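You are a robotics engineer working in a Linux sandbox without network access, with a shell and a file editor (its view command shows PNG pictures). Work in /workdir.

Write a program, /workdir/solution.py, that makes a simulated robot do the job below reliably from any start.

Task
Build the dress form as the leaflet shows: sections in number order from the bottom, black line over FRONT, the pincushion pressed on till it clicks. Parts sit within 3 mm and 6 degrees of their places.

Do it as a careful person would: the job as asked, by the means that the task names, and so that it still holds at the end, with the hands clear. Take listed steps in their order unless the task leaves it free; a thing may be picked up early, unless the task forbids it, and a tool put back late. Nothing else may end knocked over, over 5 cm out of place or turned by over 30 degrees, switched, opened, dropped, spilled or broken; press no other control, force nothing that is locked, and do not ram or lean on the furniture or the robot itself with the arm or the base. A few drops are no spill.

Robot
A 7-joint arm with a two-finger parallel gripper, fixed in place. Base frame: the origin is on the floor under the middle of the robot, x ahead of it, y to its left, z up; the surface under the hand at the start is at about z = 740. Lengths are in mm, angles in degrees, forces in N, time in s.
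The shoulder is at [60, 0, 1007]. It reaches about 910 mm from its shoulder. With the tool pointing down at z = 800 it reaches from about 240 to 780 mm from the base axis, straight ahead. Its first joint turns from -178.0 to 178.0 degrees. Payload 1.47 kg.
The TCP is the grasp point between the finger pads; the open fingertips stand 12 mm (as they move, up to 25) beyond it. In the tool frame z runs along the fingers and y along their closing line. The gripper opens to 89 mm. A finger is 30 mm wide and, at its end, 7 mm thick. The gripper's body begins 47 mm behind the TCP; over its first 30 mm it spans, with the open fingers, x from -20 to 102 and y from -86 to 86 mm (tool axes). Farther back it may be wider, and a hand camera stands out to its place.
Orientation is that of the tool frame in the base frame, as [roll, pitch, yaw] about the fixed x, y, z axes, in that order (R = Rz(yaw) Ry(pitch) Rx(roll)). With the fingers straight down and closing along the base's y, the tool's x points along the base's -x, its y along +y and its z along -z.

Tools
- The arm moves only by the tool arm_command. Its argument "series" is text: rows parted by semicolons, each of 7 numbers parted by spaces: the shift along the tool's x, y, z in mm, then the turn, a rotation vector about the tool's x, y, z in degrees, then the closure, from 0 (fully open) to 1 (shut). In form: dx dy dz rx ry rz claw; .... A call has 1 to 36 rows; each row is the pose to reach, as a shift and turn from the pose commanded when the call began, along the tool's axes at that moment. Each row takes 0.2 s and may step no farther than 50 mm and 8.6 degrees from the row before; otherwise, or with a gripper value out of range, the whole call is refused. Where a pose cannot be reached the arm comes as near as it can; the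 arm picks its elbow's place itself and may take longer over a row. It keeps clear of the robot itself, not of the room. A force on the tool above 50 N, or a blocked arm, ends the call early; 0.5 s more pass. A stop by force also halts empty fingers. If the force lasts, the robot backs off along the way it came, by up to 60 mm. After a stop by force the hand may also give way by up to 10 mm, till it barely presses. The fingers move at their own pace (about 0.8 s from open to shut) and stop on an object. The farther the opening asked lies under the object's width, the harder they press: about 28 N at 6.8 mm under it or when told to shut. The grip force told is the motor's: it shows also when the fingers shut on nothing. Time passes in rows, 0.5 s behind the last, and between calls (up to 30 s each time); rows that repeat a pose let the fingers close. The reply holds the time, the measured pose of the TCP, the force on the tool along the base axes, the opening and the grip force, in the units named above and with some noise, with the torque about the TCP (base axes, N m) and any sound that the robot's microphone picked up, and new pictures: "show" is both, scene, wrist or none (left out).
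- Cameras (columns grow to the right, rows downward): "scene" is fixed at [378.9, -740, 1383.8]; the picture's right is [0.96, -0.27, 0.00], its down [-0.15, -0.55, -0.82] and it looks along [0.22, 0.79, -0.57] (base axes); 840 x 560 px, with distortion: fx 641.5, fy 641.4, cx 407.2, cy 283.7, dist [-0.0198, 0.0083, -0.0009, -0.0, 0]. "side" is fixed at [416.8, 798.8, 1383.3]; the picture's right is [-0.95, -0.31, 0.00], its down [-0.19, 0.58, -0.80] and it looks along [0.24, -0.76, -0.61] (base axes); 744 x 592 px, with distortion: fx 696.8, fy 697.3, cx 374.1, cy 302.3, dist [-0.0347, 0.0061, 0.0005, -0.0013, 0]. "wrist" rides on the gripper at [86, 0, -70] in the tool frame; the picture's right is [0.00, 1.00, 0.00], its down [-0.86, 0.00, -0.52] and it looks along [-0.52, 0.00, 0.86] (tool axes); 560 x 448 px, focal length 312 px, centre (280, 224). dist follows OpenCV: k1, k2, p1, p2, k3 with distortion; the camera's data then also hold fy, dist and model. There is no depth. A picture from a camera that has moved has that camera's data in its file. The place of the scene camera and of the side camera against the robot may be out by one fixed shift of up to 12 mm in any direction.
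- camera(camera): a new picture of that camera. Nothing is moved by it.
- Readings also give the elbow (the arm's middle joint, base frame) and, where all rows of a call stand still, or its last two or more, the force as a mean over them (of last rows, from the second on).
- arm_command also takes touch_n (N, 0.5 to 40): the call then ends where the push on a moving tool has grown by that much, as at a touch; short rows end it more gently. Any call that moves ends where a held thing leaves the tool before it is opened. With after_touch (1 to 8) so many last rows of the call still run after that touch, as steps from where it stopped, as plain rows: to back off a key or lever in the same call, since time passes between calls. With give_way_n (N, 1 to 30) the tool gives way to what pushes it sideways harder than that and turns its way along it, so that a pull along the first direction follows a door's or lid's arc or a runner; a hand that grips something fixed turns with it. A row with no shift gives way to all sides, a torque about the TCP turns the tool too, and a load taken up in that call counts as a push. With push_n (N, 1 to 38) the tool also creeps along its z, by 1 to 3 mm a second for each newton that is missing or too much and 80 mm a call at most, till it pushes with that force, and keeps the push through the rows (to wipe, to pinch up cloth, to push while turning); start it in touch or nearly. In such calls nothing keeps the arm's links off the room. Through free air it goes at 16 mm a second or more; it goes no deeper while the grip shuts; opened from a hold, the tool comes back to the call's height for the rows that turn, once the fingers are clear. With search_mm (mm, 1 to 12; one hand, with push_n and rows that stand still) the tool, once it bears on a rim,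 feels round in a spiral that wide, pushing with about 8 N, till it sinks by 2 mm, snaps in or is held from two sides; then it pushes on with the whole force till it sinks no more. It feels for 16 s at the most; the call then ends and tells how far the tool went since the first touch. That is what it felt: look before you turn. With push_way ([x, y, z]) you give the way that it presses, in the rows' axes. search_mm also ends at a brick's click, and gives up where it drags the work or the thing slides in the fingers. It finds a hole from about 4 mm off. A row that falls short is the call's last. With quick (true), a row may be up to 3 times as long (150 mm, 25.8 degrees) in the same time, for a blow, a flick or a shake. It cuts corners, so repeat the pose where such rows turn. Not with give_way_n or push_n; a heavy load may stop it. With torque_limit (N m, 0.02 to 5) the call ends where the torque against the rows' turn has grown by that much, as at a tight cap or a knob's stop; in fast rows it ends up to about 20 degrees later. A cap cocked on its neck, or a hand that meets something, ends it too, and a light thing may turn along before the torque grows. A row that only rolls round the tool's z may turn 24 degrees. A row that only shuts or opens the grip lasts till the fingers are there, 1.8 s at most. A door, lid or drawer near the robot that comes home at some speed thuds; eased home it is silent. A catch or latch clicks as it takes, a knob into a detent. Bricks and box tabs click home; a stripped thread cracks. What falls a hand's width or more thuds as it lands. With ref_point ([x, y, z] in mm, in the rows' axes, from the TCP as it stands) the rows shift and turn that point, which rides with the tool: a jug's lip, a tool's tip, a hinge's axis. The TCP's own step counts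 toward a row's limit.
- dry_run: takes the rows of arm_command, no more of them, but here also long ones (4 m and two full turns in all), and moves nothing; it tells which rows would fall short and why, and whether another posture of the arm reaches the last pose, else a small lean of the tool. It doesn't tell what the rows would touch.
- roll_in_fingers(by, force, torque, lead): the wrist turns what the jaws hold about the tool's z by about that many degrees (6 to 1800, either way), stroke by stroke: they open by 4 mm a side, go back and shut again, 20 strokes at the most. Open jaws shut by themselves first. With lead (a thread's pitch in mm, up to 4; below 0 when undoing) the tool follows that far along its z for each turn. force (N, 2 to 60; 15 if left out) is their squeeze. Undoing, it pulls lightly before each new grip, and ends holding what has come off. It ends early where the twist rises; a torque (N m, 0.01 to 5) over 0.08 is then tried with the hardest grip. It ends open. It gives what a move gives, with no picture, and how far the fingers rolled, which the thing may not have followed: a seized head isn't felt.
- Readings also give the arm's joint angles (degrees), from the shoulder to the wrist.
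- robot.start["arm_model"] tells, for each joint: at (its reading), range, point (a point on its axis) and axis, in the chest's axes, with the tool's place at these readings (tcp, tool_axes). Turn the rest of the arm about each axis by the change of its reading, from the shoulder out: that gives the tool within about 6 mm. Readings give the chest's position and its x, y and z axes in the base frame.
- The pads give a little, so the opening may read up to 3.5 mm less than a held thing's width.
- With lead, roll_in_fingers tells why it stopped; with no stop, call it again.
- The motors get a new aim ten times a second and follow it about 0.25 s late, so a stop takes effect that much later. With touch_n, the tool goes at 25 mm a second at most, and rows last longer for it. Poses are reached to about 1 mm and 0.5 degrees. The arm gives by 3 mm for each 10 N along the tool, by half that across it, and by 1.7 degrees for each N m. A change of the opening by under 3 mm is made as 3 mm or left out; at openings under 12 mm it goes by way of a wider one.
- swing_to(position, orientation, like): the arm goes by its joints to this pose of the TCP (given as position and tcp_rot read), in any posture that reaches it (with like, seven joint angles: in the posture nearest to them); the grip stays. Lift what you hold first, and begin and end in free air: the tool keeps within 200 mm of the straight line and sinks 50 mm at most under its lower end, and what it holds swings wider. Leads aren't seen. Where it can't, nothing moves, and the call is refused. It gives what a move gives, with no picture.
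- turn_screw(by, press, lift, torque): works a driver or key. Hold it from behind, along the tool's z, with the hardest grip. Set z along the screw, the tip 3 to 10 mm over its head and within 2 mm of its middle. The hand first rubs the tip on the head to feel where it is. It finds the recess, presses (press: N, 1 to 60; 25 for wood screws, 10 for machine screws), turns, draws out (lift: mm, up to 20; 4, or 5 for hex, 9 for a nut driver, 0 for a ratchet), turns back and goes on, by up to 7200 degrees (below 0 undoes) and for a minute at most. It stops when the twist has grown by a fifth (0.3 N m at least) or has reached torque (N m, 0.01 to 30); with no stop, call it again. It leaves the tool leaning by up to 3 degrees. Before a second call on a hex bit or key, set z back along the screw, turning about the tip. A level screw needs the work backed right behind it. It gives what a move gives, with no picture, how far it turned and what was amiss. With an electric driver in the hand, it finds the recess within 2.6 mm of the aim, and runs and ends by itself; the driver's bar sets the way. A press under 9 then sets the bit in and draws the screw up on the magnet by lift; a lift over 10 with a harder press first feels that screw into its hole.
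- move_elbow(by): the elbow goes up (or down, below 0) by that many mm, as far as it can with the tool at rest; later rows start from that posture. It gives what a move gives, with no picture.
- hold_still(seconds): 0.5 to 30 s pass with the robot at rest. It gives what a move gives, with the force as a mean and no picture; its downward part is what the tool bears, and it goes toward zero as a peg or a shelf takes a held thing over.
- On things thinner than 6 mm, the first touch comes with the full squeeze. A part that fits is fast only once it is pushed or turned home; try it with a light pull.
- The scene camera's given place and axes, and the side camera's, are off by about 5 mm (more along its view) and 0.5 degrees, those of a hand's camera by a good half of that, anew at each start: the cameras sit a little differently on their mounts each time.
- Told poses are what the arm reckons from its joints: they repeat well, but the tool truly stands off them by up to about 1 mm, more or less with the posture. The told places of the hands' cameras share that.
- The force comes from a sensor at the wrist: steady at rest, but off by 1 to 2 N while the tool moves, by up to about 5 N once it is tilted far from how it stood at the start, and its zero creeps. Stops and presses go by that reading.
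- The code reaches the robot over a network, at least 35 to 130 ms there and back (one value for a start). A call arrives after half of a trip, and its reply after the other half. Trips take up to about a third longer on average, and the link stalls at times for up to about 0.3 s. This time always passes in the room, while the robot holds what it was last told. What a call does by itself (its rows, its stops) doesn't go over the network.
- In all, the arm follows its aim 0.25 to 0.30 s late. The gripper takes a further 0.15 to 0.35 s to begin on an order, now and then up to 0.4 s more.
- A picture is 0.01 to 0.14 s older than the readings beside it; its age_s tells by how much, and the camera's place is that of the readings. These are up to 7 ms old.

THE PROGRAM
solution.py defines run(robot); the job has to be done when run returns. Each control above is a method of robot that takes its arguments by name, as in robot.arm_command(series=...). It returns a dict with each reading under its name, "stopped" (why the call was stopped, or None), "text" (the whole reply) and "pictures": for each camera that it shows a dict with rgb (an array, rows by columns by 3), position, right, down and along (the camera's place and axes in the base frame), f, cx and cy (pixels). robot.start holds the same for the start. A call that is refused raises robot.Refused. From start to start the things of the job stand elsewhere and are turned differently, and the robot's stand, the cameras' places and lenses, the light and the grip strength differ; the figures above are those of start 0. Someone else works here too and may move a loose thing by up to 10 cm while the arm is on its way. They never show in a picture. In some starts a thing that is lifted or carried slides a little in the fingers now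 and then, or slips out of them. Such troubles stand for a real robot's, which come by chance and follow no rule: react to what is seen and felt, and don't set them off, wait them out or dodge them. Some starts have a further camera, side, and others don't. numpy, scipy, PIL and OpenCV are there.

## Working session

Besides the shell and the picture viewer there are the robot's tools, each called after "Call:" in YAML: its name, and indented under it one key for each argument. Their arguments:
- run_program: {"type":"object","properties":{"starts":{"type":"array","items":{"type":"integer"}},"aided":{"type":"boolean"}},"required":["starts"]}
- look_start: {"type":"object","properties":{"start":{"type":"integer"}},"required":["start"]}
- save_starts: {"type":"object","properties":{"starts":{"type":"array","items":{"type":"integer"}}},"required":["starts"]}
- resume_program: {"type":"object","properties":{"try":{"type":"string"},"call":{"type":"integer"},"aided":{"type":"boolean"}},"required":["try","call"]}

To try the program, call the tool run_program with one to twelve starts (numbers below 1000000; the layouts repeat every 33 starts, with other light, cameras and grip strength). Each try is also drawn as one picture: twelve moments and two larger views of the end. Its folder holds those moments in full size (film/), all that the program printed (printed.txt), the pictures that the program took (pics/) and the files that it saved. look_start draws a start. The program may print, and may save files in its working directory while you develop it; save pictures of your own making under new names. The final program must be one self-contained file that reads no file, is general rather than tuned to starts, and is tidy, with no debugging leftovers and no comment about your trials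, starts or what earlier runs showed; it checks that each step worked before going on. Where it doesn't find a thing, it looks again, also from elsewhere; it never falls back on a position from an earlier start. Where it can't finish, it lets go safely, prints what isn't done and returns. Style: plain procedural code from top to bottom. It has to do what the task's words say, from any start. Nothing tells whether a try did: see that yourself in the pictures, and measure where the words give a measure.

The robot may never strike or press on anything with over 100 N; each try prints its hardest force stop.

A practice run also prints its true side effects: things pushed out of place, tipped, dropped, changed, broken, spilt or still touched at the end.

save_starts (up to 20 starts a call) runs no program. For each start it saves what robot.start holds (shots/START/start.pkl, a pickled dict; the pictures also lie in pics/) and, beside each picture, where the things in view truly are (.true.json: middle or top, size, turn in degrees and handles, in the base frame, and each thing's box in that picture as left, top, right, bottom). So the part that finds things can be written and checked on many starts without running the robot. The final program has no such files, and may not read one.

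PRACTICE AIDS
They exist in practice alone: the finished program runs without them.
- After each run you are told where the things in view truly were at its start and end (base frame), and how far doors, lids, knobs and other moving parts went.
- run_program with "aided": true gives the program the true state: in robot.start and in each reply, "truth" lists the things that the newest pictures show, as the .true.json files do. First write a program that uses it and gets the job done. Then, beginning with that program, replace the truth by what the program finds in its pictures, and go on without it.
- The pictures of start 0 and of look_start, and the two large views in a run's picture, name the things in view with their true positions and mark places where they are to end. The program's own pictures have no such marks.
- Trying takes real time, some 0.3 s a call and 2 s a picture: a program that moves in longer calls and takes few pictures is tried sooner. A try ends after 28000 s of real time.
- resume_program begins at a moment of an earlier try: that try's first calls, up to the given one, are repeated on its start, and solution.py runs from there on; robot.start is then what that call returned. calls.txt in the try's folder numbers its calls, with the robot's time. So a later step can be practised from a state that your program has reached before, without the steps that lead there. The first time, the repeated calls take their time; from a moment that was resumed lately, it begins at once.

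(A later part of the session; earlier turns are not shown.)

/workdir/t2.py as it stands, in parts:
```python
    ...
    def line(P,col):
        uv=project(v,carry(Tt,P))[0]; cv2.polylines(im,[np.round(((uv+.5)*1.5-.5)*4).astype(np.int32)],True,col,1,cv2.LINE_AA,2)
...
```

```bash
cd /workdir; cat src/d_arm.py src/e_look.py
```

```text
# ---------------------------------------------------------------- the arm and the room it needs

JOINT_LOW = np.array([-170, -100, -170, 44, -165, 12, -167])
JOINT_HIGH = np.array([170, 110, 170, 157, 165, 165, 167])


def arm_chain(start):
    model, chest = start['arm_model'], np.eye(4)
    chest[:3, :3], chest[:3, 3] = np.array(start['chest axes']).T, start['chest position']
    tool = frame(model['tcp'], Rotation.from_matrix(np.array(model['tool_axes']).T).as_rotvec(degrees=True))
    return dict(at=np.array(model['at']), points=carry(chest, model['point']),
                axes=unit(np.array(model['axis']) @ chest[:3, :3].T), tool=chest @ tool)


def forward(arm, joints):
    """Tool poses, and a point and the axis of each joint, for rows of joint angles."""
    T = np.tile(np.eye(4), (len(joints), 1, 1))
    points, axes = [], []
    for i, (point, axis) in enumerate(zip(arm['points'], arm['axes'])):
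        points.append(T[:, :3, :3] @ point + T[:, :3, 3])
        axes.append(T[:, :3, :3] @ axis)
        link = np.tile(np.eye(4), (len(joints), 1, 1))
        link[:, :3, :3] = Rotation.from_rotvec(np.outer(joints[:, i] - arm['at'][i], axis), degrees=True).as_matrix()
        link[:, :3, 3] = point - link[:, :3, :3] @ point
        T = T @ link
    return T @ arm['tool'], np.stack(points, 1), np.stack(axes, 1)


def postures(arm, goals):
    """Joint angles with the elbow up for each tool pose, and which of them keep well within the joints' ranges."""
    goals = np.reshape(goals, (-1, 4, 4))
    joints = np.tile([0.0, 20, 0, 100, 0, 60, 0], (len(goals), 1))
    joints[:, 0] = bearing(goals[:, :3, 3] - 220 * goals[:, :3, 2] - arm['points'][0])
    joints[:, 6] = joints[:, 0] - bearing(goals[:, :3, 1]) - 90
    moving = [0, 1, 3, 4, 5, 6]
    for _ in range(16):
        tools, points, axes = forward(arm, joints)
        turn = Rotation.from_matrix(goals[:, :3, :3] @ tools[:, :3, :3].transpose(0, 2, 1)).as_rotvec()
        error = np.c_[goals[:, :3, 3] - tools[:, :3, 3], 200 * turn]
        rates = np.concatenate([np.cross(axes, tools[:, None, :3, 3] - points), 200 * axes], 2)[:, moving]
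        step = np.degrees(np.linalg.solve(rates @ rates.transpose(0, 2, 1) + 25 * np.eye(6), rates @ error[..., None]))[..., 0]
        joints[:, moving] += step * np.minimum(1, 20 / (np.abs(step).max(1, keepdims=True) + 1e-9))
    joints = wrap(joints)
    return joints, (np.linalg.norm(error, axis=1) < 0.5) & np.all((joints > JOINT_LOW) & (joints < JOINT_HIGH), 1)


def hand_balls(opening, load=None):
    """Balls (x, y, z, radius in the tool frame) that enclose the hand, the camera and what the hand holds."""
    tip, inner = finger_reach(opening), opening / 2
    balls = []
    for side in (-1, 1):
        balls += [(x, side * (inner + 3.5), tip - z, 4) for x in (-12, -4, 4, 12) for z in (4, 14, 26, 38)]
        balls += [(x, side * (inner + 9), tip - z, 8) for x in (-6, 6) for z in (24, 36)]
        balls += [(x, side * (inner + 12 + k * (56 - inner) / 2), (tip - 48) * (1 - k / 2) - 36 * k, 16)
                  for x in (-8, 8) for k in range(3)]
    balls += [(0, y, z, 28) for y in (-58, -30, 0, 30, 58) for z in (-73, -100)]
    balls += [(x, y, z, 26) for x in (50, 84) for y in (-30, 0, 30) for z in (-70, -92)]
    balls += [(0, 0, z, 58) for z in (-125, -160, -200, -240)]
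    if load:
        name, offset = load
        balls += [(*corner, 1) for corner in carry(offset, MODELS[name]['corners'][::2 if name in SECTIONS else 1])]
    return np.array(balls, float)


def room(world, joints, balls, obstacles, floor):
    """For rows of joint angles, the least gap between the arm with the hand's balls and the obstacles or a floor."""
    tools, points, axes = forward(world['arm'], joints)
    hand = np.einsum('nij,kj->nki', tools[:, :3, :3], balls[:, :3]) + tools[:, None, :3, 3]
    forearm = points[:, 5:6] - np.arange(0, 360, 40)[:, None] * axes[:, 4:5]
    centres = np.concatenate([hand, forearm, points[:, 3:4]], 1)
    radii = np.r_[balls[:, 3], 85, 80, [70] * 7, 90]
    gap = (centres[..., 2] - radii).min(1) - floor
    for model, T in obstacles:
        local = carry(inverse(T), centres)
        distance = np.linalg.norm(local - model['middle'], axis=2) - model['radius'] - radii
        near = distance < 40
        distance[near] = (local[near] @ DIRECTIONS.T - model['extent']).max(1) - np.broadcast_to(radii, near.shape)[near]
        gap = np.minimum(gap, distance.min(1))
    return gap


def pointing(position, yaw, lean=0, toward=0):
    """A tool pose with the fingers down, the camera on the side of yaw, and the fingers leaning toward a bearing."""
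    return frame(position, lean * heading(toward - 90)) @ frame(turn=yaw * UP) @ frame(turn=[180, 0, 0])


def travel_height(world):
    """The level that all of the hand and its load stay above on their way: over every loose part."""
    return world['table'] + (72 if world['built'] < 2 else 42)


def route(world, goal):
    """Postures that lead to a tool pose, straight in the joints from each to the next, with a load kept low."""
    ends, nodes = (world['tool'], goal), []
    for end in ends:
        outward = bearing(end[:3, 3] - world['arm']['points'][0])
        shifts = [0 * UP, -300 * heading(outward)] + [170 * heading(outward + 45 * k) for k in range(8)]
        for z in {T[2, 3] for T in ends} | {world['table'] + height for height in (140, 240, 340, 430)}:
            nodes += [frame(shift + (z - end[2, 3]) * UP) @ end for shift in shifts]
    joints, fine = postures(world['arm'], [goal] + nodes)
    if not fine[0]:
        raise RuntimeError('a pose is out of reach')
    joints = np.r_[[world['joints']], joints[fine]]
    balls, floor = hand_balls(world['opening'], world['load']), travel_height(world)
    obstacles = things(world, *world['load'][:1])
    gaps = room(world, joints, balls, obstacles, floor)
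    usable = (gaps > 25) | (np.arange(len(gaps)) < 2)
    joints, gaps = joints[usable], gaps[usable]
    places = forward(world['arm'], joints)[0][:, :3, 3]
    heights = (places[:, 2] + places[:, None, 2]) / 2 - floor
    cost = 60 + np.abs(joints - joints[:, None]).max(2)
    cost += np.linalg.norm(places - places[:, None], axis=2) * (1 + heights.clip(0) / (60 if world['load'] else 600))
    passed = set()
    for _ in range(400):
        came_from = dijkstra(cost, indices=0, return_predecessors=True)[1]
        path = [1]
        while came_from[path[0]] >= 0:
            path.insert(0, came_from[path[0]])
        if path[0] != 0:
            break
        for a, b in zip(path, path[1:]):
            if (a, b) not in passed:
                between = np.linspace(joints[a], joints[b], 4 + int(np.abs(joints[a] - joints[b]).max() / 1.5))
                if room(world, between, balls, obstacles, floor).min() < min(18, gaps[a] - 2, gaps[b] - 2):
                    cost[a, b] = cost[b, a] = 0
                    break
                passed.add((a, b))
        else:
            return joints[path]
    raise RuntimeError('there is no clear way for the arm')


# ---------------------------------------------------------------- moving

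def take_reading(world, reply):
    """Notes where the arm is, and notices when a held part is gone."""
    world['reply'], world['opening'] = reply, reply['gripper_width']
    world['joints'] = np.array(reply['joint angles'], float)
    world['tool'] = frame(reply['position'], Rotation.from_euler('xyz', reply['tcp_rot'], degrees=True).as_rotvec(degrees=True))
    if world['load']:
        name, offset = world['load']
        world['poses'][name] = world['tool'] @ offset
        if world['opening'] < world['aim'] + 2:
            world['load'] = ()
            forget(world, name)
            raise RuntimeError(f'the {name} slipped out of the fingers')


def command(world, shifts, **options):
    """Runs rows of shift and turn in the tool's axes, with the fingers at their aim."""
    claw = np.clip(1 - world['aim'] / 88.8, 0, 1)
    series = '; '.join(' '.join(f'{value:.3f}' for value in (*row, claw)) for row in shifts)
    take_reading(world, world['robot'].arm_command(series=series, **options))
    return world['reply'].get('stopped')


def set_fingers(world, opening):
    world['aim'] = min(opening, 88.8)
    command(world, np.zeros((3, 6)))


def slide(world, goal, step=12.0, **options):
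    """Moves the tool straight to a pose; tells whether it got there without a stop."""
    while True:
        way = inverse(world['tool']) @ goal
        whole = np.r_[way[:3, 3], turn_of(way)]
        rows = int(max(np.linalg.norm(whole[:3]) / step, np.linalg.norm(whole[3:]) / 4)) + 1
        if command(world, np.outer(np.arange(1, min(rows, 36) + 1) / rows, whole), **options):
            return False
        left = np.linalg.norm(world['tool'][:3, 3] - goal[:3, 3])
        if rows <= 36 or left > np.linalg.norm(whole[:3]) - 10 * step:
            return left < 4


def settle(world, goal, tolerance=0.3):
    """Moves to a pose and takes up the joints' slack until the readings agree with it."""
    for _ in range(6):
        if not slide(world, goal):
            raise RuntimeError('the arm fell short of a pose')
        way = inverse(world['tool']) @ goal
        if np.linalg.norm(way[:3, 3]) < tolerance and np.linalg.norm(turn_of(way)) < tolerance:
            break


def travel(world, goal):
    path = route(world, goal)
    for start, end in zip(path, path[1:]):
        for joints in np.linspace(start, end, 2 + int(np.abs(end - start)[:6].max() / 35))[1:]:
            T = forward(world['arm'], joints[None])[0][0]
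            angles = Rotation.from_matrix(T[:3, :3]).as_euler('xyz', degrees=True)
            take_reading(world, world['robot'].swing_to(position=T[:3, 3].tolist(), orientation=angles.tolist(),
                                                        like=joints.tolist()))
            if world['reply']['stopped'] or np.linalg.norm(world['tool'][:3, 3] - T[:3, 3]) > 10:
                raise RuntimeError('the arm was stopped on its way')


def rise(world, height=0):
    """Lifts the hand straight up, by at least that much, until it is over the loose parts."""
    balls = hand_balls(world['opening'], world['load'])
    lowest = (carry(world['tool'], balls[:, :3])[:, 2] - balls[:, 3]).min()
    lift = max(height, travel_height(world) + 8 - lowest)
    if lift > 2:
        slide(world, frame(lift * UP) @ world['tool'])


def look(world):
    command(world, np.zeros((1, 6)), show='wrist')
    return make_view(world, world['reply']['pictures']['wrist'], world['tool'], world['opening'])


# ---------------------------------------------------------------- looking

def forget(world, name):
    world['last_seen'] = world['poses'].pop(name)[:3, 3]


def loose_parts(world):
    return [name for name in ORDER[world['built']:] if name in world['poses'] and name not in world['load'][:1]]


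def missing_parts(world):
    return [name for name in ORDER if name not in world['poses']]


def feasible(world, goals, gap=22):
    """Which tool poses the arm can travel to."""
    joints, fine = postures(world['arm'], goals)
    balls = hand_balls(world['opening'], world['load'])
    return fine & (room(world, joints, balls, things(world, *world['load'][:1]), travel_height(world)) > gap)


def look_at(world, point, sides, slants=(50, 38, 25), distances=(220, 290)):
    """A picture of a point from the first of these bearings and slants that gives a clear sight, or None."""
    eye, goals = world['eye'], []
    for side in sides:
        for slant in slants:
            for distance in distances:
                T = pointing([0, 0, 0], side, slant - 23, side + 180)
                goals.append(frame(point - carry(T, eye + distance * np.array([-0.39, 0, 0.92]))) @ T)
    blocking = [(model, T) for model, T in things(world, *world['load'][:1])
                if np.linalg.norm(carry(T, model['middle']) - point) > model['radius'] + 10]
    for goal in np.array(goals)[feasible(world, goals)]:
        ends = np.array([point, carry(goal, eye)])
        if not any(behind(*np.split(carry(inverse(T), ends), 2)[:1], carry(inverse(T), ends[1]),
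                          np.c_[DIRECTIONS, -model['extent'] - 8])[0] for model, T in blocking):
            travel(world, goal)
            return look(world)
    return None


def review(world, view):
    """Forgets loose parts that are plainly no longer where they were, and looks for the missing ones."""
    for name in loose_parts(world):
        T = world['poses'][name]
        sight = view['camera'][:3, 3] - T[:3, 3]
        if unit(sight)[2] > 0.5 and np.linalg.norm(sight) < 480:
            score, share = judge(world, view, name, T)
            if share > 0.7 and score < 0.4:
                T = fit([view], alone(name), T, things(world, name), ON_TABLE)
                better = judge(world, view, name, T)[0]
                if better > 0.5:
                    world['poses'][name] = T
                elif max(score, better) < 0.22:
                    print(f'The {name} is not where it was.')
                    forget(world, name)
    discover(world, view, len(missing_parts(world)) < 5 and world['calibrated'])


def survey_poses(world):
    rows = ((430, 245, 12, (32, 0, -32)), (550, 260, 25, (-36, -12, 12, 36)), (620, 280, 35, (27, 9, -9, -27)))
    return [pointing(world['arm']['points'][0] * [1, 1, 0] + reach * heading(way) + (world['table'] + height) * UP,
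                     way, lean, way) for reach, height, lean, ways in rows for way in ways]


def face_the_label(world, views):
    """Turns the foot's pose so that its front is the side with the pale label."""
    T, brightness = world['poses']['foot'], []
    for side in (-1, 1):
        points = carry(T, np.r_[oblong(12.4, 16, 5, y=side * 27.6), oblong(12.4, 6, 5, y=side * 27.6)])
        block = [(MODELS['foot'], T @ frame(-UP))]
        brightness.append(np.median(np.concatenate(
            [sample(colours(world, view), project(view, points[unhidden(view, points, block)])).sum(1) for view in views])))
    if brightness[1] > brightness[0]:
        world['poses']['foot'] = T @ frame(turn=180 * UP)


def survey(world):
    """Looks over the whole table, finds the leaflet and the parts, and calibrates the camera on them."""
    views = []
    for goal in survey_poses(world):
        travel(world, goal)
        views.append(look(world))
    find_leaflet(world, views[-4:])
    for view in views:
        discover(world, view)
    if 'foot' not in world['poses']:
        raise RuntimeError('the foot is not to be seen')
    place = carry(world['poses']['foot'], MODELS['foot']['middle'])
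    outward = bearing(place)
    for side, slant in ((-130, 23), (-45, 42), (0, 0), (45, 42), (130, 23)):
        view = look_at(world, place, [outward + side], [slant], (230, 280))
        views += [view] if view else []
    face_the_label(world, views)
    calibrate(world, views)
    world['calibrated'], world['built'] = True, 1
    for name in loose_parts(world):
        if verdict(world, views, name, world['poses'][name]) < 0.35:
            forget(world, name)


def search(world):
    """Looks for missing parts: round the place where one was last seen, then all over the table, from two sides."""
    near = np.append(world['last_seen'][:2], world['table'])
    places = [near] + [np.array([x, y, world['table']]) for x in (380, 560, 740) for y in (-400, -200, 0, 200, 380)]
    places.sort(key=lambda place: np.linalg.norm(place - near))
    for sides in ((0, 60, -60, 120, -120), (90, -90, 140, -140, 40)):
        for place in places:
            if not missing_parts(world):
                return
            view = look_at(world, place, bearing(place) + np.array(sides), (10, -8, 25), (330, 400))
            if view:
                review(world, view)


def line_darkness(world, views, name, T):
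    """Round a part's wall: how much darker each column is than its neighbours, and how well it was seen."""
    wall = MODELS[name]['wall']
    wall = np.stack([(np.roll(wall, 1, 1) + wall) / 2, wall], 2).reshape(len(wall), -1, 3)
    normals = unit(np.cross(np.roll(wall, -1, 1)[1:] - np.roll(wall, 1, 1)[1:], wall[1:] - wall[:-1])) @ T[:3, :3].T
    points = carry(T, np.concatenate([wall[:-1] * (1 - share) + wall[1:] * share for share in (0.35, 0.5, 0.65)]))
    darkness, seen = 0, 0
    for view in views:
        sight = view['camera'][:3, 3] - points
        weight = ((unit(sight) * np.tile(normals, (3, 1, 1))).sum(2) - 0.2).clip(0)
        weight *= (view['focal'] / np.linalg.norm(sight, axis=2)) ** 2 / len(points)
        weight *= unhidden(view, points.reshape(-1, 3), things(world, name)).reshape(weight.shape)
        weight = np.min([np.roll(weight, k, 1) for k in (-4, 0, 4)], 0)
        light = np.log(sample(view['tone'], project(view, points))[..., 0].clip(0) + 6)
        darkness += (weight * (np.minimum(np.roll(light, 4, 1), np.roll(light, -4, 1)) - light)).sum(0)
        seen += weight.sum(0)
    return darkness / (seen + 0.05), seen


def find_front(world, views, name):
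    """Turns a part's pose to where its black line is; tells whether the pictures leave no doubt about that."""
    T = world['poses'][name]
    darkness, seen = line_darkness(world, views, name, T)
    if name == 'neck':
        sure, turn = darkness.max() > 0.3, darkness.argmax() * 360 / len(seen) + 90
    else:
        back, front = [(darkness[k - 2:k + 3].max() - 0.3).clip(None, 0.3) * seen[k] for k in (32, 96)]
        sure, turn = abs(front - back) > 0.08, 180 * (back > front)
    if sure:
        T = T @ turned(np.eye(4), turn * UP, MODELS[name]['middle'])
        world['poses'][name] = fit(views, alone(name), T, things(world, name), ON_TABLE, (3, 2, 2))
    return sure


def refit(world, views, name):
    """Measures a loose part anew; raises if the newest picture does not show it there."""
    review(world, views[-1])
    if name not in world['poses']:
        raise RuntimeError(f'the {name} has been moved')
    T = world['poses'][name]
    views = [view for view in views[:-1] if judge(world, view, name, T)[0] > 0.3] + views[-1:]
    free = fit(views, alone(name), T, things(world, name), LOOSE)
    T = settled(world, name, free)
    world['poses'][name] = T if T is free else levelled(fit(views, alone(name), T, things(world, name), ON_TABLE), world['table'])
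    return views


def inspect(world, name):
    """Looks at a part from its sides; gives the pictures and whether its front is certain."""
    lined = MODELS[name]['period'] == 360
    front, views = bearing(-world['poses'][name][:3, 1]), []
    for side in (0, 180, 90, -90):
        T = world['poses'][name]
        view = look_at(world, carry(T, MODELS[name]['middle']), front + side + np.array([0, 25, -25]))
        if view:
            views = refit(world, views + [view], name)
            if tilt_of(world['poses'][name]) > 25:
                if len(views) > 1:
                    break
            elif not lined or find_front(world, views, name):
                return views, True
    return views, not lined
```

```bash
cd /workdir; cat src/f_hand.py src/g_job.py
```

```text
# ---------------------------------------------------------------- picking up and putting down

def grasps(name, T, leans):
    """Ways to take a part between the pads: the tool's pose, the part's width there, and a cost."""
    model, found = MODELS[name], []
    lowest = carry(T, model['corners'])[:, 2].min() + 2
    middle = UP * (48 if name == 'post' else 14 if name == 'pincushion' else model['wall'][..., 2].max() / 2)
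    count = 12 if model['period'] == 0 or (name == 'neck' and tilt_of(T) > 25) else 2
    for axis in [heading(90 + k * 180 / count) for k in range(count)] + [UP]:
        span = model['corners'] @ axis
        width, across = np.ptp(span), T[:3, :3] @ axis
        if width > 78 or abs(across[2]) > 0.45 or (name in ('post', 'neck') and axis[2]):
            continue
        centre = carry(T, middle + axis * (span.max() - width / 2 - middle @ axis))
        for y in (across, -across):
            for lean in leans:
                z = frame(turn=lean * y)[:3, :3] @ unit(y * y[2] - UP)
                x = np.cross(y, z)
                shifts = np.array([0, 4, -4, 8, -8, 11, -11])
                spare = centre[2] - lowest - 15 * abs(x[2]) - shifts * x[2] - (width / 2 + 7) * abs(y[2])
                depths = np.minimum(spare / -z[2], 16)
                holds = np.minimum(np.minimum(depths, 15 - np.abs(shifts)), 6) - 0.05 * np.abs(shifts)
                k = holds.argmax()
                if holds[k] > 1:
                    tool = np.eye(4)
                    tool[:3] = np.c_[x, y, z, centre - shifts[k] * x + (depths[k] - finger_reach(width)) * z]
                    endwise = model['period'] >= 180 and abs(axis[0]) > 0.9
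                    found.append((tool, width, abs(lean) + 25 * endwise - 3 * holds[k]))
    return found


def above(world, tool, opening):
    """The pose straight over another, with the hand clear of the loose parts."""
    balls = hand_balls(opening)
    lowest = (carry(tool, balls[:, :3])[:, 2] - balls[:, 3]).min()
    return frame(max(45, travel_height(world) + 8 - lowest) * UP) @ tool


def posture_cost(joints):
    return (70 - joints[:, 3]).clip(0) + (np.abs(joints[:, 6]) - 110).clip(0) / 5


def clear_grasps(world, name, candidates, margin=0):
    """Those grasps that the arm can reach and has room for, best first, each with the opening to come down with."""
    found, obstacles = [], things(world, name)
    if candidates:
        goals = [(tool, above(world, tool, width + 16)) for tool, width, _ in candidates]
        joints, fine = postures(world['arm'], goals)
        for i in np.flatnonzero(fine.reshape(-1, 2).all(1)):
            tool, width, cost = candidates[i]
            way = np.linspace(joints[2 * i], joints[2 * i + 1], 4)
            if room(world, way, hand_balls(0)[-4:], obstacles, world['table']).min() < margin:
                continue
            for extra in (16, 9):
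                opening = min(88.8, width + extra)
                gap = room(world, way, hand_balls(opening), obstacles, world['table'] - 6).min()
                if gap > 1.5:
                    cost += posture_cost(way).max() + 2 * max(0, 5 - gap) + 16 - extra
                    found.append(dict(tool=tool, width=width, opening=opening, cost=cost))
                    break
    return sorted(found, key=lambda grasp: grasp['cost'])


def pick(world, name, grasp, views):
    """Takes a part after a last look from just above it, and lifts it."""
    offset = inverse(grasp['tool']) @ world['poses'][name]
    set_fingers(world, grasp['opening'])
    travel(world, above(world, grasp['tool'], grasp['opening']))
    refit(world, views + [look(world)], name)
    tool = world['poses'][name] @ inverse(offset)
    change = inverse(grasp['tool']) @ tool
    if np.linalg.norm(change[:3, 3]) > 8 or np.linalg.norm(turn_of(change)) > 12:
        raise RuntimeError(f'the {name} lies otherwise than planned for')
    tool[2, 3] = max(tool[2, 3], grasp['tool'][2, 3] + world['poses'][name][2, 3] - (grasp['tool'] @ offset)[2, 3])
    if not clear_grasps(world, name, [(tool, grasp['width'], 0)]):
        raise RuntimeError(f'there is no room beside the {name}')
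    settle(world, above(world, tool, grasp['opening']), 0.6)
    if not slide(world, frame(3 * UP) @ tool, 5, touch_n=6):
        forget(world, name)
        raise RuntimeError(f'the fingers met something on their way down to the {name}')
    settle(world, tool, 0.5)
    set_fingers(world, grasp['width'] - 10)
    if not -6 < world['opening'] - grasp['width'] < 3:
        set_fingers(world, grasp['opening'])
        forget(world, name)
        raise RuntimeError(f'the fingers did not close on the {name} as they should')
    offset = inverse(world['tool']) @ world['poses'][name]
    span = carry(offset, MODELS[name]['corners'])[:, 1]
    world['load'] = (name, frame([0, -(span.min() + span.max()) / 2, 0]) @ offset)
    rise(world, 45)


def measure_load(world, view):
    """Measures how the held part sits in the fingers; gives how far that differs from what was believed."""
    name, offset = world['load']
    model, tool = MODELS[name], view['tool']
    middle = carry(offset, model['middle'])
    best = (0, None)
    near = [(0, 0, 0), (4, 0, 0), (-4, 0, 0), (0, 4, 0), (0, 0, 8), (0, 0, -8)]
    far = [(x, z, pitch) for x in (-10, 0, 10) for z in (0, 8) for pitch in (-30, -15, 0, 15, 30)]
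    for starts in (near, far):
        for x, z, pitch in starts:
            T = tool @ frame([x, 0, z]) @ turned(offset, [0, pitch, 0], middle)
            T = fit([view], alone(name), T, [], IN_HAND, (8, 5, 3, 2, 2), tool[:3, :3])
            score = support(view, model, T, [])[0] * (1.0 if x or z or pitch else 1.05)
            best = max(best, (score, T), key=lambda pair: pair[0])
        if best[0] > 0.45:
            break
    change = inverse(tool) @ best[1] @ inverse(offset)
    log('load', name, best[0], carry(change, middle) - middle, turn_of(change))
    if best[0] < 0.25:
        raise RuntimeError(f'the {name} cannot be made out in the fingers')
    world['load'] = (name, inverse(tool) @ best[1])
    world['poses'][name] = best[1]
    return np.linalg.norm(carry(change, model['corners'] @ offset[:3, :3].T + offset[:3, 3]) - carry(offset, model['corners']), axis=1).max()


def release(world):
    """Opens the fingers a little and lifts the hand off the part."""
    world['load'] = ()
    set_fingers(world, world['opening'] + 13)
    rise(world, 50)


def free_places(world, name):
    """Bare spots of the table well within reach and off the line to the form, the nearest to the part first."""
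    shoulder, foot = world['arm']['points'][0], world['poses']['foot'][:3, 3]
    places = np.mgrid[320:700:20, -420:421:20, 0:1].reshape(3, -1).T + world['table'] * UP
    reach, ahead = np.linalg.norm((places - shoulder)[:, :2], axis=1), unit((foot - shoulder) * [1, 1, 0])
    good = (reach > 340) & (reach < 640) & (np.abs(np.cross(ahead, places - foot)[:, 2]) > 175)
    gap = np.min([np.linalg.norm((places - carry(T, model['middle']))[:, :2], axis=1) - model['radius']
                  for model, T in things(world, name, 'leaflet')], 0) - MODELS[name]['radius']
    good &= gap > 25
    cost = np.linalg.norm(places - world['poses'][name][:3, 3], axis=1) + 6 * (60 - gap).clip(0)
    return places[good][np.argsort(cost[good])]


def put_down(world, spin=0):
    """Sets the held part down upright on a bare spot from which it can be taken to the form later."""
    name = world['load'][0]
    measure_load(world, look(world))
    offset, T = world['load'][1], world['poses'][name]
    for place in free_places(world, name)[:150:3]:
        for turn in spin + np.array([0, 45, -45, 90, -90, 135, -135, 180]):
            rest = frame(place, (bearing(T[:3, 0]) + bearing(place) - bearing(T[:3, 3]) + turn) * UP)
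            tool = rest @ inverse(offset)
            future = dict(world, poses=dict(world['poses'], **{name: rest}))
            if clear_grasps(future, name, [(tool, world['opening'], 0)], 15) and ready_in_time(future, name):
                return lower(world, rest)
    raise RuntimeError(f'there is no place to set the {name} down')


def lower(world, rest):
    """Carries the held part over a pose on the table, lowers it until it touches, and lets go."""
    name = world['load'][0]
    travel(world, frame((travel_height(world) + 10 - world['table']) * UP) @ rest @ inverse(world['load'][1]))
    view = look(world)
    review(world, view)
    measure_load(world, view)
    tool = rest @ inverse(world['load'][1])
    if slide(world, frame(8 * UP) @ tool, 5, touch_n=6):
        slide(world, frame(-6 * UP) @ tool, 1.5, touch_n=3)
    if world['tool'][2, 3] > tool[2, 3] + 5:
        raise RuntimeError(f'something is in the way under the {name}')
    world['poses'][name] = settled(world, name, world['poses'][name])
    release(world)
    refit(world, [look(world)], name)


# ---------------------------------------------------------------- building the form

def place_in_form(world, name):
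    return world['poses']['foot'] @ frame(sum(MODELS[below]['rise'] for below in ORDER[:ORDER.index(name) + 1]) * UP)


def hover_pose(name, tool):
    """From here the hand camera sees both the held part and the top of the form."""
    return frame((MODELS[name]['lead'] + 42) * UP - 55 * unit(tool[:3, 0] * [1, 1, 0])) @ tool


def mating_turns(world, name, offset):
    """The turns about the form's axis that suit the part and that the arm can make, with their costs."""
    turns = np.arange(0, 360, MODELS[name]['period'] or 30)
    tools = [place_in_form(world, name) @ frame(turn=turn * UP) @ inverse(offset) for turn in turns]
    joints, fine = postures(world['arm'], [(tool, hover_pose(name, tool)) for tool in tools])
    costs = posture_cost(joints).reshape(-1, 2).max(1)
    return sorted((costs[i], turns[i]) for i in np.flatnonzero(fine.reshape(-1, 2).all(1)))


def direct_grasp(world, name, margin=0):
    """The best upright grasp with which a part can go straight onto the form, or None."""
    T, best = world['poses'][name], None
    candidates = [grasp for grasp in grasps(name, T, [0]) if grasp[2] < 5] if tilt_of(T) < 12 else []
    for grasp in clear_grasps(world, name, candidates, margin)[:4]:
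        for cost, _ in mating_turns(world, name, inverse(grasp['tool']) @ T)[:1]:
            if best is None or grasp['cost'] + cost < best['cost']:
                best = dict(grasp, cost=grasp['cost'] + cost)
    return best


def ready_in_time(world, name):
    """Whether a part can be taken from where it lies once everything before it has been built up."""
    earlier = {below: place_in_form(world, below) for below in ORDER[1:ORDER.index(name)]}
    future = dict(world, poses=dict(world['poses'], **earlier), built=ORDER.index(name))
    return direct_grasp(future, name, 20) is not None


def measure_form(world, view):
    """Measures where the form stands, then its top part by itself; gives that part's pose."""
    names, foot = ORDER[:world['built']], world['poses']['foot']
    pieces = [(MODELS[name], inverse(foot) @ world['poses'][name]) for name in names]
    others = things(world, *names)
    moved = levelled(fit([view], pieces, foot, others, ON_TABLE, (8, 5, 3, 2)), world['table'])
    top = fit([view], alone(names[-1]), moved @ pieces[-1][1], others, ON_FORM, (2, 2, 2))
    score = support(view, MODELS[names[-1]], top, others)[0]
    change = inverse(world['poses'][names[-1]]) @ top
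    log('form', names[-1], score, moved[:2, 3] - foot[:2, 3], bearing((inverse(foot) @ moved)[:3, 0]), change[:3, 3], turn_of(change))
    if score < 0.25:
        world['doubt'] = True
        raise RuntimeError('the form is not as it was')
    for name, (_, offset) in zip(names, pieces):
        world['poses'][name] = moved @ offset
    return top


def seat_pose(world, name, top, turn):
    """Where a part belongs: on the top part's axis, and as near to the foot's heading as the joint's play allows."""
    below = MODELS[ORDER[ORDER.index(name) - 1]]
    yaw = bearing(world['poses']['foot'][:3, 0])
    if below['period'] and name != 'ring':
        yaw += 0.5 * wrap(bearing(top[:3, 0]) - yaw, below['period'])
    return frame(carry(top, MODELS[name]['rise'] * UP), (yaw + turn) * UP)


def fit_on(world):
    """Lowers the held part onto the form; where it catches on the rim, lifts it, measures again and retries."""
    name = world['load'][0]
    lead = MODELS[name]['lead']
    measure_load(world, look(world))
    for nudge in ((0, 0), (0, 0), (1.2, 0), (-1.2, 0), (0, 1.2), (0, -1.2)):
        turns = mating_turns(world, name, world['load'][1])
        if not turns or tilt_of(world['load'][1]) < 160:
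            break
        turn = turns[0][1]
        travel(world, hover_pose(name, place_in_form(world, name) @ frame(turn=turn * UP) @ inverse(world['load'][1])))
        view = look(world)
        measure_load(world, view)
        seat = seat_pose(world, name, measure_form(world, view), turn) @ frame([*nudge, 0])
        slide(world, frame((lead + 14) * UP) @ seat @ inverse(world['load'][1]))
        offset = world['load'][1]
        if measure_load(world, look(world)) < 1.2:
            world['load'] = (name, offset)
        tool = seat @ inverse(world['load'][1])
        settle(world, frame((lead + 3) * UP) @ tool)
        slide(world, frame(-4 * UP) @ tool, 1.2, touch_n=3)
        short = world['tool'][2, 3] - tool[2, 3]
        log('mate', name, short, (inverse(tool) @ world['tool'])[:2, 3], world['reply']['force'])
        if short < 2.5 or name == 'pincushion':
            return seat
        slide(world, frame((lead + 42) * UP) @ tool)
    put_down(world)
    raise RuntimeError(f'the {name} would not go on')


def check_seated(world, name, seat):
    """Looks whether a part that was let go sits in its place."""
    world['poses'][name] = seat
    slide(world, frame(-45 * unit(world['tool'][:3, 0] * [1, 1, 0])) @ world['tool'])
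    view = look(world)
    others = things(world, name)
    T = fit([view], alone(name), seat, others, LOOSE)
    score, change = support(view, MODELS[name], T, others)[0], inverse(seat) @ T
    log('seated', name, score, change[:3, 3], turn_of(change))
    if score < 0.25:
        forget(world, name)
        world['doubt'] = True
        raise RuntimeError(f'the {name} did not stay on the form')
    if np.linalg.norm(change[:2, 3]) > 2.5 or change[2, 3] > 3.5 or tilt_of(change) > 7:
        world['poses'][name] = T
        raise RuntimeError(f'the {name} is not seated')
    world['poses'][name] = levelled(fit([view], alone(name), seat, others, ON_FORM, (2, 2)), seat[2, 3])
    world['built'] += 1


def press_home(world):
    """Presses the pincushion down, a little harder each time, until it clicks."""
    for step in range(16):
        command(world, [(0, 0, 1, 0, 0, 0)])
        log('press', world['tool'][:3, 3], world['reply']['force'], world['opening'], world['reply']['text'].split('chest axes')[-1].split('\n')[1:])
        if 'click' in world['reply']['text'] or world['reply']['force'][2] > 46:
            break


def move_aside(world, name, spin=0):
    """Takes a part in any way that has room and sets it down where it is easy to get at."""
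    views, _ = inspect(world, name)
    found = clear_grasps(world, name, grasps(name, world['poses'][name], range(-40, 41, 8)))
    if not found:
        raise RuntimeError(f'the {name} cannot be taken where it lies')
    pick(world, name, found[0], views)
    put_down(world, spin)


def next_step(world):
    if not world['calibrated']:
        return survey(world)
    if missing_parts(world):
        search(world)
    for name in loose_parts(world):
        if not ready_in_time(world, name):
            log('aside', name)
            return move_aside(world, name)
    name = ORDER[world['built']]
    views, sure = inspect(world, name)
    grasp = direct_grasp(world, name)
    if not (sure and grasp):
        return move_aside(world, name, 180)
    pick(world, name, grasp, views)
    seat = fit_on(world)
    if name == 'pincushion':
        press_home(world)
    release(world)
    check_seated(world, name, seat)


def run(robot):
    world = dict(robot=robot, arm=arm_chain(robot.start), poses={}, built=0, load=(), aim=88.8, table=740.0,
                 mount=np.eye(4), calibrated=False, doubt=False)
    take_reading(world, robot.start)
    world['eye'] = carry(inverse(world['tool']), robot.start['pictures']['wrist']['position'])
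    world['last_seen'] = world['tool'][:3, 3]
    for _ in range(60):
        try:
            next_step(world)
        except (RuntimeError, robot.Refused) as trouble:
            print('Trouble:', trouble)
            break
        if world['built'] == len(ORDER):
            break
```

```bash
cd /workdir; ls runs; cat runs/012_start13/log.txt | cut -c1-200; ls runs/012_start13
```

```text
002_start1
003_start1
004_start1
005_start16
007_start0
007_start7
008_start10
008_start11
008_start13
008_start17
008_start19
008_start2
008_start3
008_start4
008_start5
008_start8
009_start13
010_start13
011_start13
012_start13
31 55 aside waist
46 84 load waist 0.89 [-0.12 -0.53 -0.11] [0.00 0.05 -0.17]
50 89 load waist 0.90 [0.18 -0.06 -0.21] [-0.09 -0.13 0.24]
55 100 aside rib
76 128 load rib 0.87 [0.89 -0.03 -0.25] [-0.11 0.37 -0.31]
79 132 load rib 0.84 [0.45 -0.34 0.11] [0.11 0.01 0.11]
84 142 aside neck
97 166 load neck 0.84 [-0.34 -0.60 -0.48] [0.07 0.24 0.40]
100 170 load neck 0.87 [0.13 0.22 0.44] [0.15 0.01 0.71]
105 181 aside ring
121 204 load ring 0.69 [-0.44 -0.24 0.49] [0.56 -0.01 -0.10]
123 209 load ring 0.73 [-0.50 0.39 0.56] [-0.66 0.49 -0.00]
128 219 aside pincushion
148 249 load pincushion 0.85 [-0.10 -0.13 0.28] [0.05 -0.47 0.25]
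150 252 load pincushion 0.81 [-0.02 -0.08 0.05] [-0.04 -0.58 0.29]
175 288 load post 0.66 [-1.03 0.25 0.79] [-0.24 0.38 -0.50]
178 292 load post 0.73 [-0.11 -0.24 -0.51] [-0.04 -0.17 -0.20]
178 292 form foot 0.92 [-0.05 0.06] 0.03 [0.07 0.03 0.02] [0.00 0.00 0.03]
180 294 load post 0.75 [0.67 -0.09 -0.14] [-0.14 0.06 -0.35]
187 302 mate post 16.21 [-0.43 -0.33] [-0.10 0.00 0.00]
190 305 load post 0.71 [0.29 -0.00 0.28] [-0.00 -0.04 -0.19]
190 305 form foot 0.92 [0.07 -0.20] 0.01 [-0.21 0.00 0.02] [0.00 0.00 0.01]
192 308 load post 0.70 [0.48 0.10 -0.39] [-0.10 0.05 -0.16]
199 318 mate post 0.03 [-0.58 0.29] [-0.20 0.70 -0.60]
203 323 seated post 0.74 [0.48 -0.46 0.47] [-0.18 -0.28 -0.26]
219 345 load plate 0.70 [0.03 -0.20 0.17] [0.03 -0.02 -0.05]
221 350 load plate 0.81 [-0.94 -0.08 0.00] [-0.07 -0.12 0.11]
221 350 form post 0.71 [0.16 0.13] 0.04 [-0.06 -0.00 0.00] [-0.00 -0.00 -0.07]
223 352 load plate 0.84 [0.49 0.10 -0.19] [-0.03 0.27 0.04]
230 362 mate plate -1.99 [0.09 -0.25] [0.00 -0.20 0.20]
234 367 seated plate 0.89 [1.00 0.33 -1.64] [0.08 -0.55 0.28]
257 394 load seat 0.88 [0.71 -0.27 -0.77] [-0.22 0.02 0.07]
259 400 load seat 0.80 [2.72 0.26 -3.12] [0.77 -3.36 -1.41]
259 400 form plate 0.56 [-0.01 -0.03] -0.43 [0.06 -0.01 -0.02] [-0.00 0.00 -0.70]
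261 402 load seat 0.84 [0.48 0.15 -0.06] [-0.01 0.14 -0.04]
268 411 mate seat -1.72 [-0.06 0.39] [0.10 -0.40 0.00]
272 416 seated seat 0.84 [0.47 -0.29 -1.00] [-0.57 -0.56 0.08]
292 449 load hip 0.84 [0.39 0.07 -0.51] [0.03 -0.01 -0.06]
295 455 load hip 0.82 [0.07 -0.18 -0.11] [0.17 0.01 0.05]
295 455 form seat 0.66 [0.14 0.02] 0.30 [0.07 -0.35 -0.02] [0.00 0.00 0.36]
297 458 load hip 0.83 [0.26 -0.06 -0.23] [-0.01 0.09 -0.00]
304 466 mate hip -1.45 [0.29 0.22] [-0.10 -0.40 0.70]
308 471 seated hip 0.87 [-0.49 0.23 -1.51] [0.25 0.20 -0.15]
321 491 load haunch 0.82 [0.09 -0.22 -0.49] [0.05 0.15 0.04]
323 496 load haunch 0.84 [0.49 0.01 0.24] [0.16 0.16 -0.08]
323 496 form hip 0.58 [-0.43 0.32] 0.11 [0.44 0.35 -0.03] [0.00 0.00 -0.06]
325 499 load haunch 0.85 [0.15 -0.02 -0.21] [0.04 -0.03 -0.06]
332 507 mate haunch -2.09 [-0.50 0.23] [0.20 -0.40 0.30]
336 513 seated haunch 0.77 [-0.16 -0.15 -1.25] [0.40 -0.53 -0.43]
350 534 load belly 0.92 [0.21 0.37 -0.33] [0.76 0.30 -0.09]
353 539 load belly 0.86 [-0.67 0.25 0.63] [-0.10 -0.15 0.31]
353 539 form haunch 0.60 [0.23 -0.58] 0.72 [-0.55 -0.12 -0.01] [0.00 0.00 0.90]
355 542 load belly 0.86 [0.62 -0.15 -0.33] [0.10 0.01 -0.22]
357 546 mate belly -2.03 [0.09 -0.12] [0.20 -0.40 0.20]
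361 552 seated belly 0.74 [-0.40 -0.31 -1.21] [0.66 0.89 0.50]
381 575 load waist 0.90 [0.47 -0.19 -0.46] [-0.12 0.07 0.31]
383 580 load waist 0.87 [0.47 0.28 0.04] [0.04 0.12 -0.03]
383 580 form belly 0.50 [-0.12 0.53] -0.94 [0.79 0.11 -0.02] [0.00 -0.00 -1.03]
385 582 load waist 0.88 [-0.21 -0.20 0.26] [-0.02 0.08 -0.06]
392 591 mate waist -1.80 [-0.05 0.40] [0.30 -0.10 0.60]
396 596 seated waist 0.66 [0.09 -0.38 -1.48] [-0.83 -0.57 -0.33]
414 623 load midriff 0.83 [0.19 0.27 -0.25] [-0.39 0.02 -0.14]
416 629 load midriff 0.86 [0.30 -0.12 0.19] [0.63 -0.14 0.13]
416 629 form waist 0.54 [-0.04 0.14] 0.22 [0.19 -0.08 -0.01] [-0.00 -0.00 -0.28]
418 632 load midriff 0.85 [0.05 -0.13 0.21] [-0.04 0.24 -0.09]
425 640 mate midriff -2.14 [-0.49 0.11] [0.00 -0.10 0.40]
429 646 seated midriff 0.73 [-0.04 -0.61 -1.17] [-0.45 -1.05 -0.06]
448 669 load rib 0.83 [0.08 -0.14 -0.52] [-0.42 0.13 0.33]
451 674 load rib 0.79 [-0.54 -0.34 0.41] [0.04 -0.17 0.08]
451 674 form midriff 0.57 [0.32 -0.59] 0.24 [-0.84 -0.21 -0.02] [-0.00 0.00 -0.36]
453 677 load rib 0.78 [0.11 0.21 -0.65] [0.05 0.04 -0.16]
460 686 mate rib -3.67 [-0.55 0.43] [0.10 -0.20 -0.20]
464 691 seated rib 0.87 [0.60 0.76 -1.61] [0.41 0.24 -0.24]
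485 718 load bust 0.95 [-0.12 -0.39 -0.42] [-0.02 0.05 0.28]
488 724 load bust 0.88 [0.59 0.55 0.23] [0.20 0.07 0.13]
488 724 form rib 0.50 [-0.46 0.31] 0.34 [0.76 0.49 -0.02] [-0.00 -0.00 0.39]
490 727 load bust 0.89 [0.26 -0.28 -0.09] [0.08 0.11 -0.09]
497 735 mate bust -2.08 [-0.46 -0.14] [0.00 -0.20 0.60]
501 741 seated bust 0.86 [-0.51 0.20 -2.20] [0.29 0.16 0.48]
515 768 load chest 0.93 [0.92 -1.61 1.46] [-3.33 0.02 0.85]
517 773 load chest 0.93 [-0.32 -0.04 0.17] [-0.44 -0.36 0.15]
517 773 form bust 0.52 [0.24 -0.71] 0.84 [-0.99 -0.04 -0.03] [0.00 0.00 0.95]
519 776 load chest 0.91 [-0.13 0.14 -0.02] [-0.00 0.21 -0.03]
526 784 mate chest -2.21 [0.32 -0.24] [-0.20 -0.20 1.90]
530 790 seated chest 0.90 [-0.04 -0.17 -2.14] [0.17 0.08 0.29]
547 817 load shoulder 0.81 [0.42 -0.51 -0.27] [0.03 0.25 0.24]
550 823 load shoulder 0.79 [-0.52 -0.14 1.07] [-1.76 -0.16 0.35]
550 823 form chest 0.55 [-0.09 -0.11] -0.14 [-0.06 -0.04 -0.03] [0.01 0.00 -0.34]
552 826 load shoulder 0.76 [-0.37 -0.15 -0.14] [-0.03 0.04 -0.12]
559 834 mate shoulder -2.59 [0.30 -0.23] [0.00 -0.30 1.10]
563 840 seated shoulder 0.77 [-0.14 -0.49 -2.04] [-0.05 0.55 -0.26]
578 862 load neck 0.88 [-0.19 -0.63 0.19] [0.03 0.16 0.32]
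581 867 load neck 0.80 [0.31 0.15 0.19] [0.07 0.00 0.54]
581 867 form shoulder 0.57 [-0.06 0.68] 0.46 [0.94 -0.09 -0.01] [0.00 -0.00 0.72]
583 870 load neck 0.77 [-0.13 0.14 -0.36] [-0.12 0.16 0.45]
590 877 mate neck 1.21 [-0.49 0.41] [0.10 -0.50 0.40]
594 883 seated neck 0.85 [0.09 0.05 -1.85] [-0.21 -0.13 0.20]
614 910 load ring 0.75 [-1.04 -0.28 0.69] [0.09 -0.02 -0.02]
617 915 load ring 0.80 [-0.79 0.32 0.56] [-0.20 -0.00 0.02]
617 915 form neck 0.76 [0.15 -0.27] -0.15 [-0.75 0.08 -0.00] [-0.00 -0.00 -0.58]
619 918 load ring 0.79 [0.55 -0.09 -0.10] [0.10 -0.06 0.08]
626 928 mate ring -3.45 [-0.16 0.20] [0.30 0.00 0.90]
630 934 seated ring 0.52 [1.30 -0.06 -2.09] [-0.57 -5.10 0.76]
647 955 load pincushion 0.86 [-0.86 -0.66 0.54] [-0.16 -0.24 -0.04]
650 959 load pincushion 0.81 [-0.23 0.59 -0.16] [-0.92 -0.07 0.44]
650 959 form ring 0.57 [0.19 -0.25] 0.39 [0.75 0.05 -0.01] [-0.00 0.00 0.39]
652 962 load pincushion 0.81 [0.15 0.04 -0.47] [1.91 -1.86 0.38]
659 971 mate pincushion -0.84 [-0.57 -0.28] [0.10 -0.10 1.50]
660 972 press [498.10 -22.40 1052.30] [0.30 -0.30 2.70] 33.90 []
661 973 press [497.90 -22.80 1052.20] [0.40 0.00 4.50] 33.90 []
662 973 press [498.70 -22.50 1052.00] [0.10 0.00 6.00] 33.90 []
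663 974 press [499.40 -23.00 1051.70] [-0.10 0.00 7.20] 33.90 []
664 975 press [499.30 -22.70 1051.70] [0.10 -0.10 7.50] 33.90 []
665 976 press [499.10 -23.10 1051.60] [0.00 -0.10 8.90] 33.90 []
666 977 press [499.30 -22.70 1051.60] [-0.10 -0.30 10.30] 33.90 []
667 978 press [499.50 -23.20 1051.50] [-0.20 -0.10 11.80] 33.90 []
668 978 press [499.60 -23.00 1051.40] [-0.30 -0.20 13.00] 33.90 []
669 979 press [499.80 -23.50 1051.50] [-0.20 -0.10 14.70] 33.90 []
670 980 press [499.60 -23.20 1051.50] [-0.20 -0.30 16.10] 33.90 []
671 981 press [499.60 -23.40 1051.40] [-0.20 -0.10 17.60] 33.90 []
672 982 press [499.70 -23.50 1051.30] [-0.30 -0.20 18.90] 33.90 []
673 983 press [500.20 -23.30 1050.10] [-0.50 -0.20 19.00] 33.90 ['heard: snap']
674 984 press [500.30 -23.60 1049.20] [-0.40 -0.30 19.30] 33.90 []
675 984 press [500.20 -23.70 1048.80] [-0.30 -0.30 18.90] 33.90 []
679 991 seated pincushion 0.84 [-0.21 0.67 -2.05] [1.17 -0.91 -2.13]
calls.txt
film
film.png
log.txt
looks.pkl
pics
printed.txt
solution.py
```

View /workdir/start0/pics/000_scene.png

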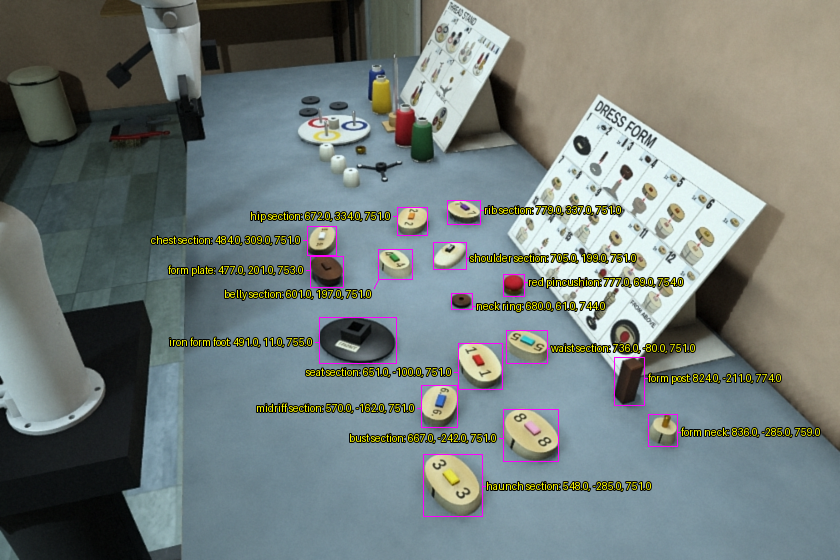

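```bash
cd /workdir; cat mont.py | head -20; ls shots/0/pics; cat > t9.py <<'E'
import pickle, numpy as np, cv2
ims=[]
for s in range(20):
    st=pickle.load(open(f'shots/{s}/start.pkl','rb')); p=st['pictures']['scene']
    # top view on the plane z=740
    xs=np.arange(1200,150,-5.); ys=np.arange(1100,-900,-5.)
    X,Y=np.meshgrid(xs,ys,indexing='ij'); P=np.stack([X,Y,np.full_like(X,740)],-1)-np.array(p['position'])
    z=P@np.array(p['along']); u=p['cx']+p['f']*(P@np.array(p['right']))/z; v=p['cy']+p['f']*(P@np.array(p['down']))/z
    u[z<50]=-1
    im=cv2.remap(p['rgb'],u.astype('f4'),v.astype('f4'),cv2.INTER_LINEAR)
    for y in (500,-560): cv2.line(im,(int((1100-y)/5),0),(int((1100-y)/5),300),(255,0,0),1)
    cv2.line(im,(0,40),(400,40),(0,255,0),1)
    cv2.putText(im,str(s),(2,200),0,0.6,(255,255,0),2); ims.append(im)
cv2.imwrite('v/tops.png',np.vstack([np.hstack(ims[i:i+4]) for i in range(0,20,4)])[...,::-1])
E
python3 t9.py
```

```text
import sys,cv2,numpy as np
def mont(ims,cols,scale=1.0):
    ims=[cv2.resize(i,None,fx=scale,fy=scale,interpolation=cv2.INTER_AREA if scale<1 else cv2.INTER_CUBIC) for i in ims]
    h=max(i.shape[0] for i in ims);w=max(i.shape[1] for i in ims)
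    rows=(len(ims)+cols-1)//cols
    M=np.zeros((h*rows,w*cols,3),np.uint8)
    for k,i in enumerate(ims):
        M[k//cols*h:k//cols*h+i.shape[0],k%cols*w:k%cols*w+i.shape[1]]=i
    return M
if __name__=='__main__':
    cv2.imwrite(sys.argv[1],mont([cv2.imread(f) for f in sys.argv[4:]],int(sys.argv[2]),float(sys.argv[3])))
000_scene.json
000_scene.png
000_scene.true.json
000_side.json
000_side.png
000_side.true.json
000_wrist.json
000_wrist.png
000_wrist.true.json
```

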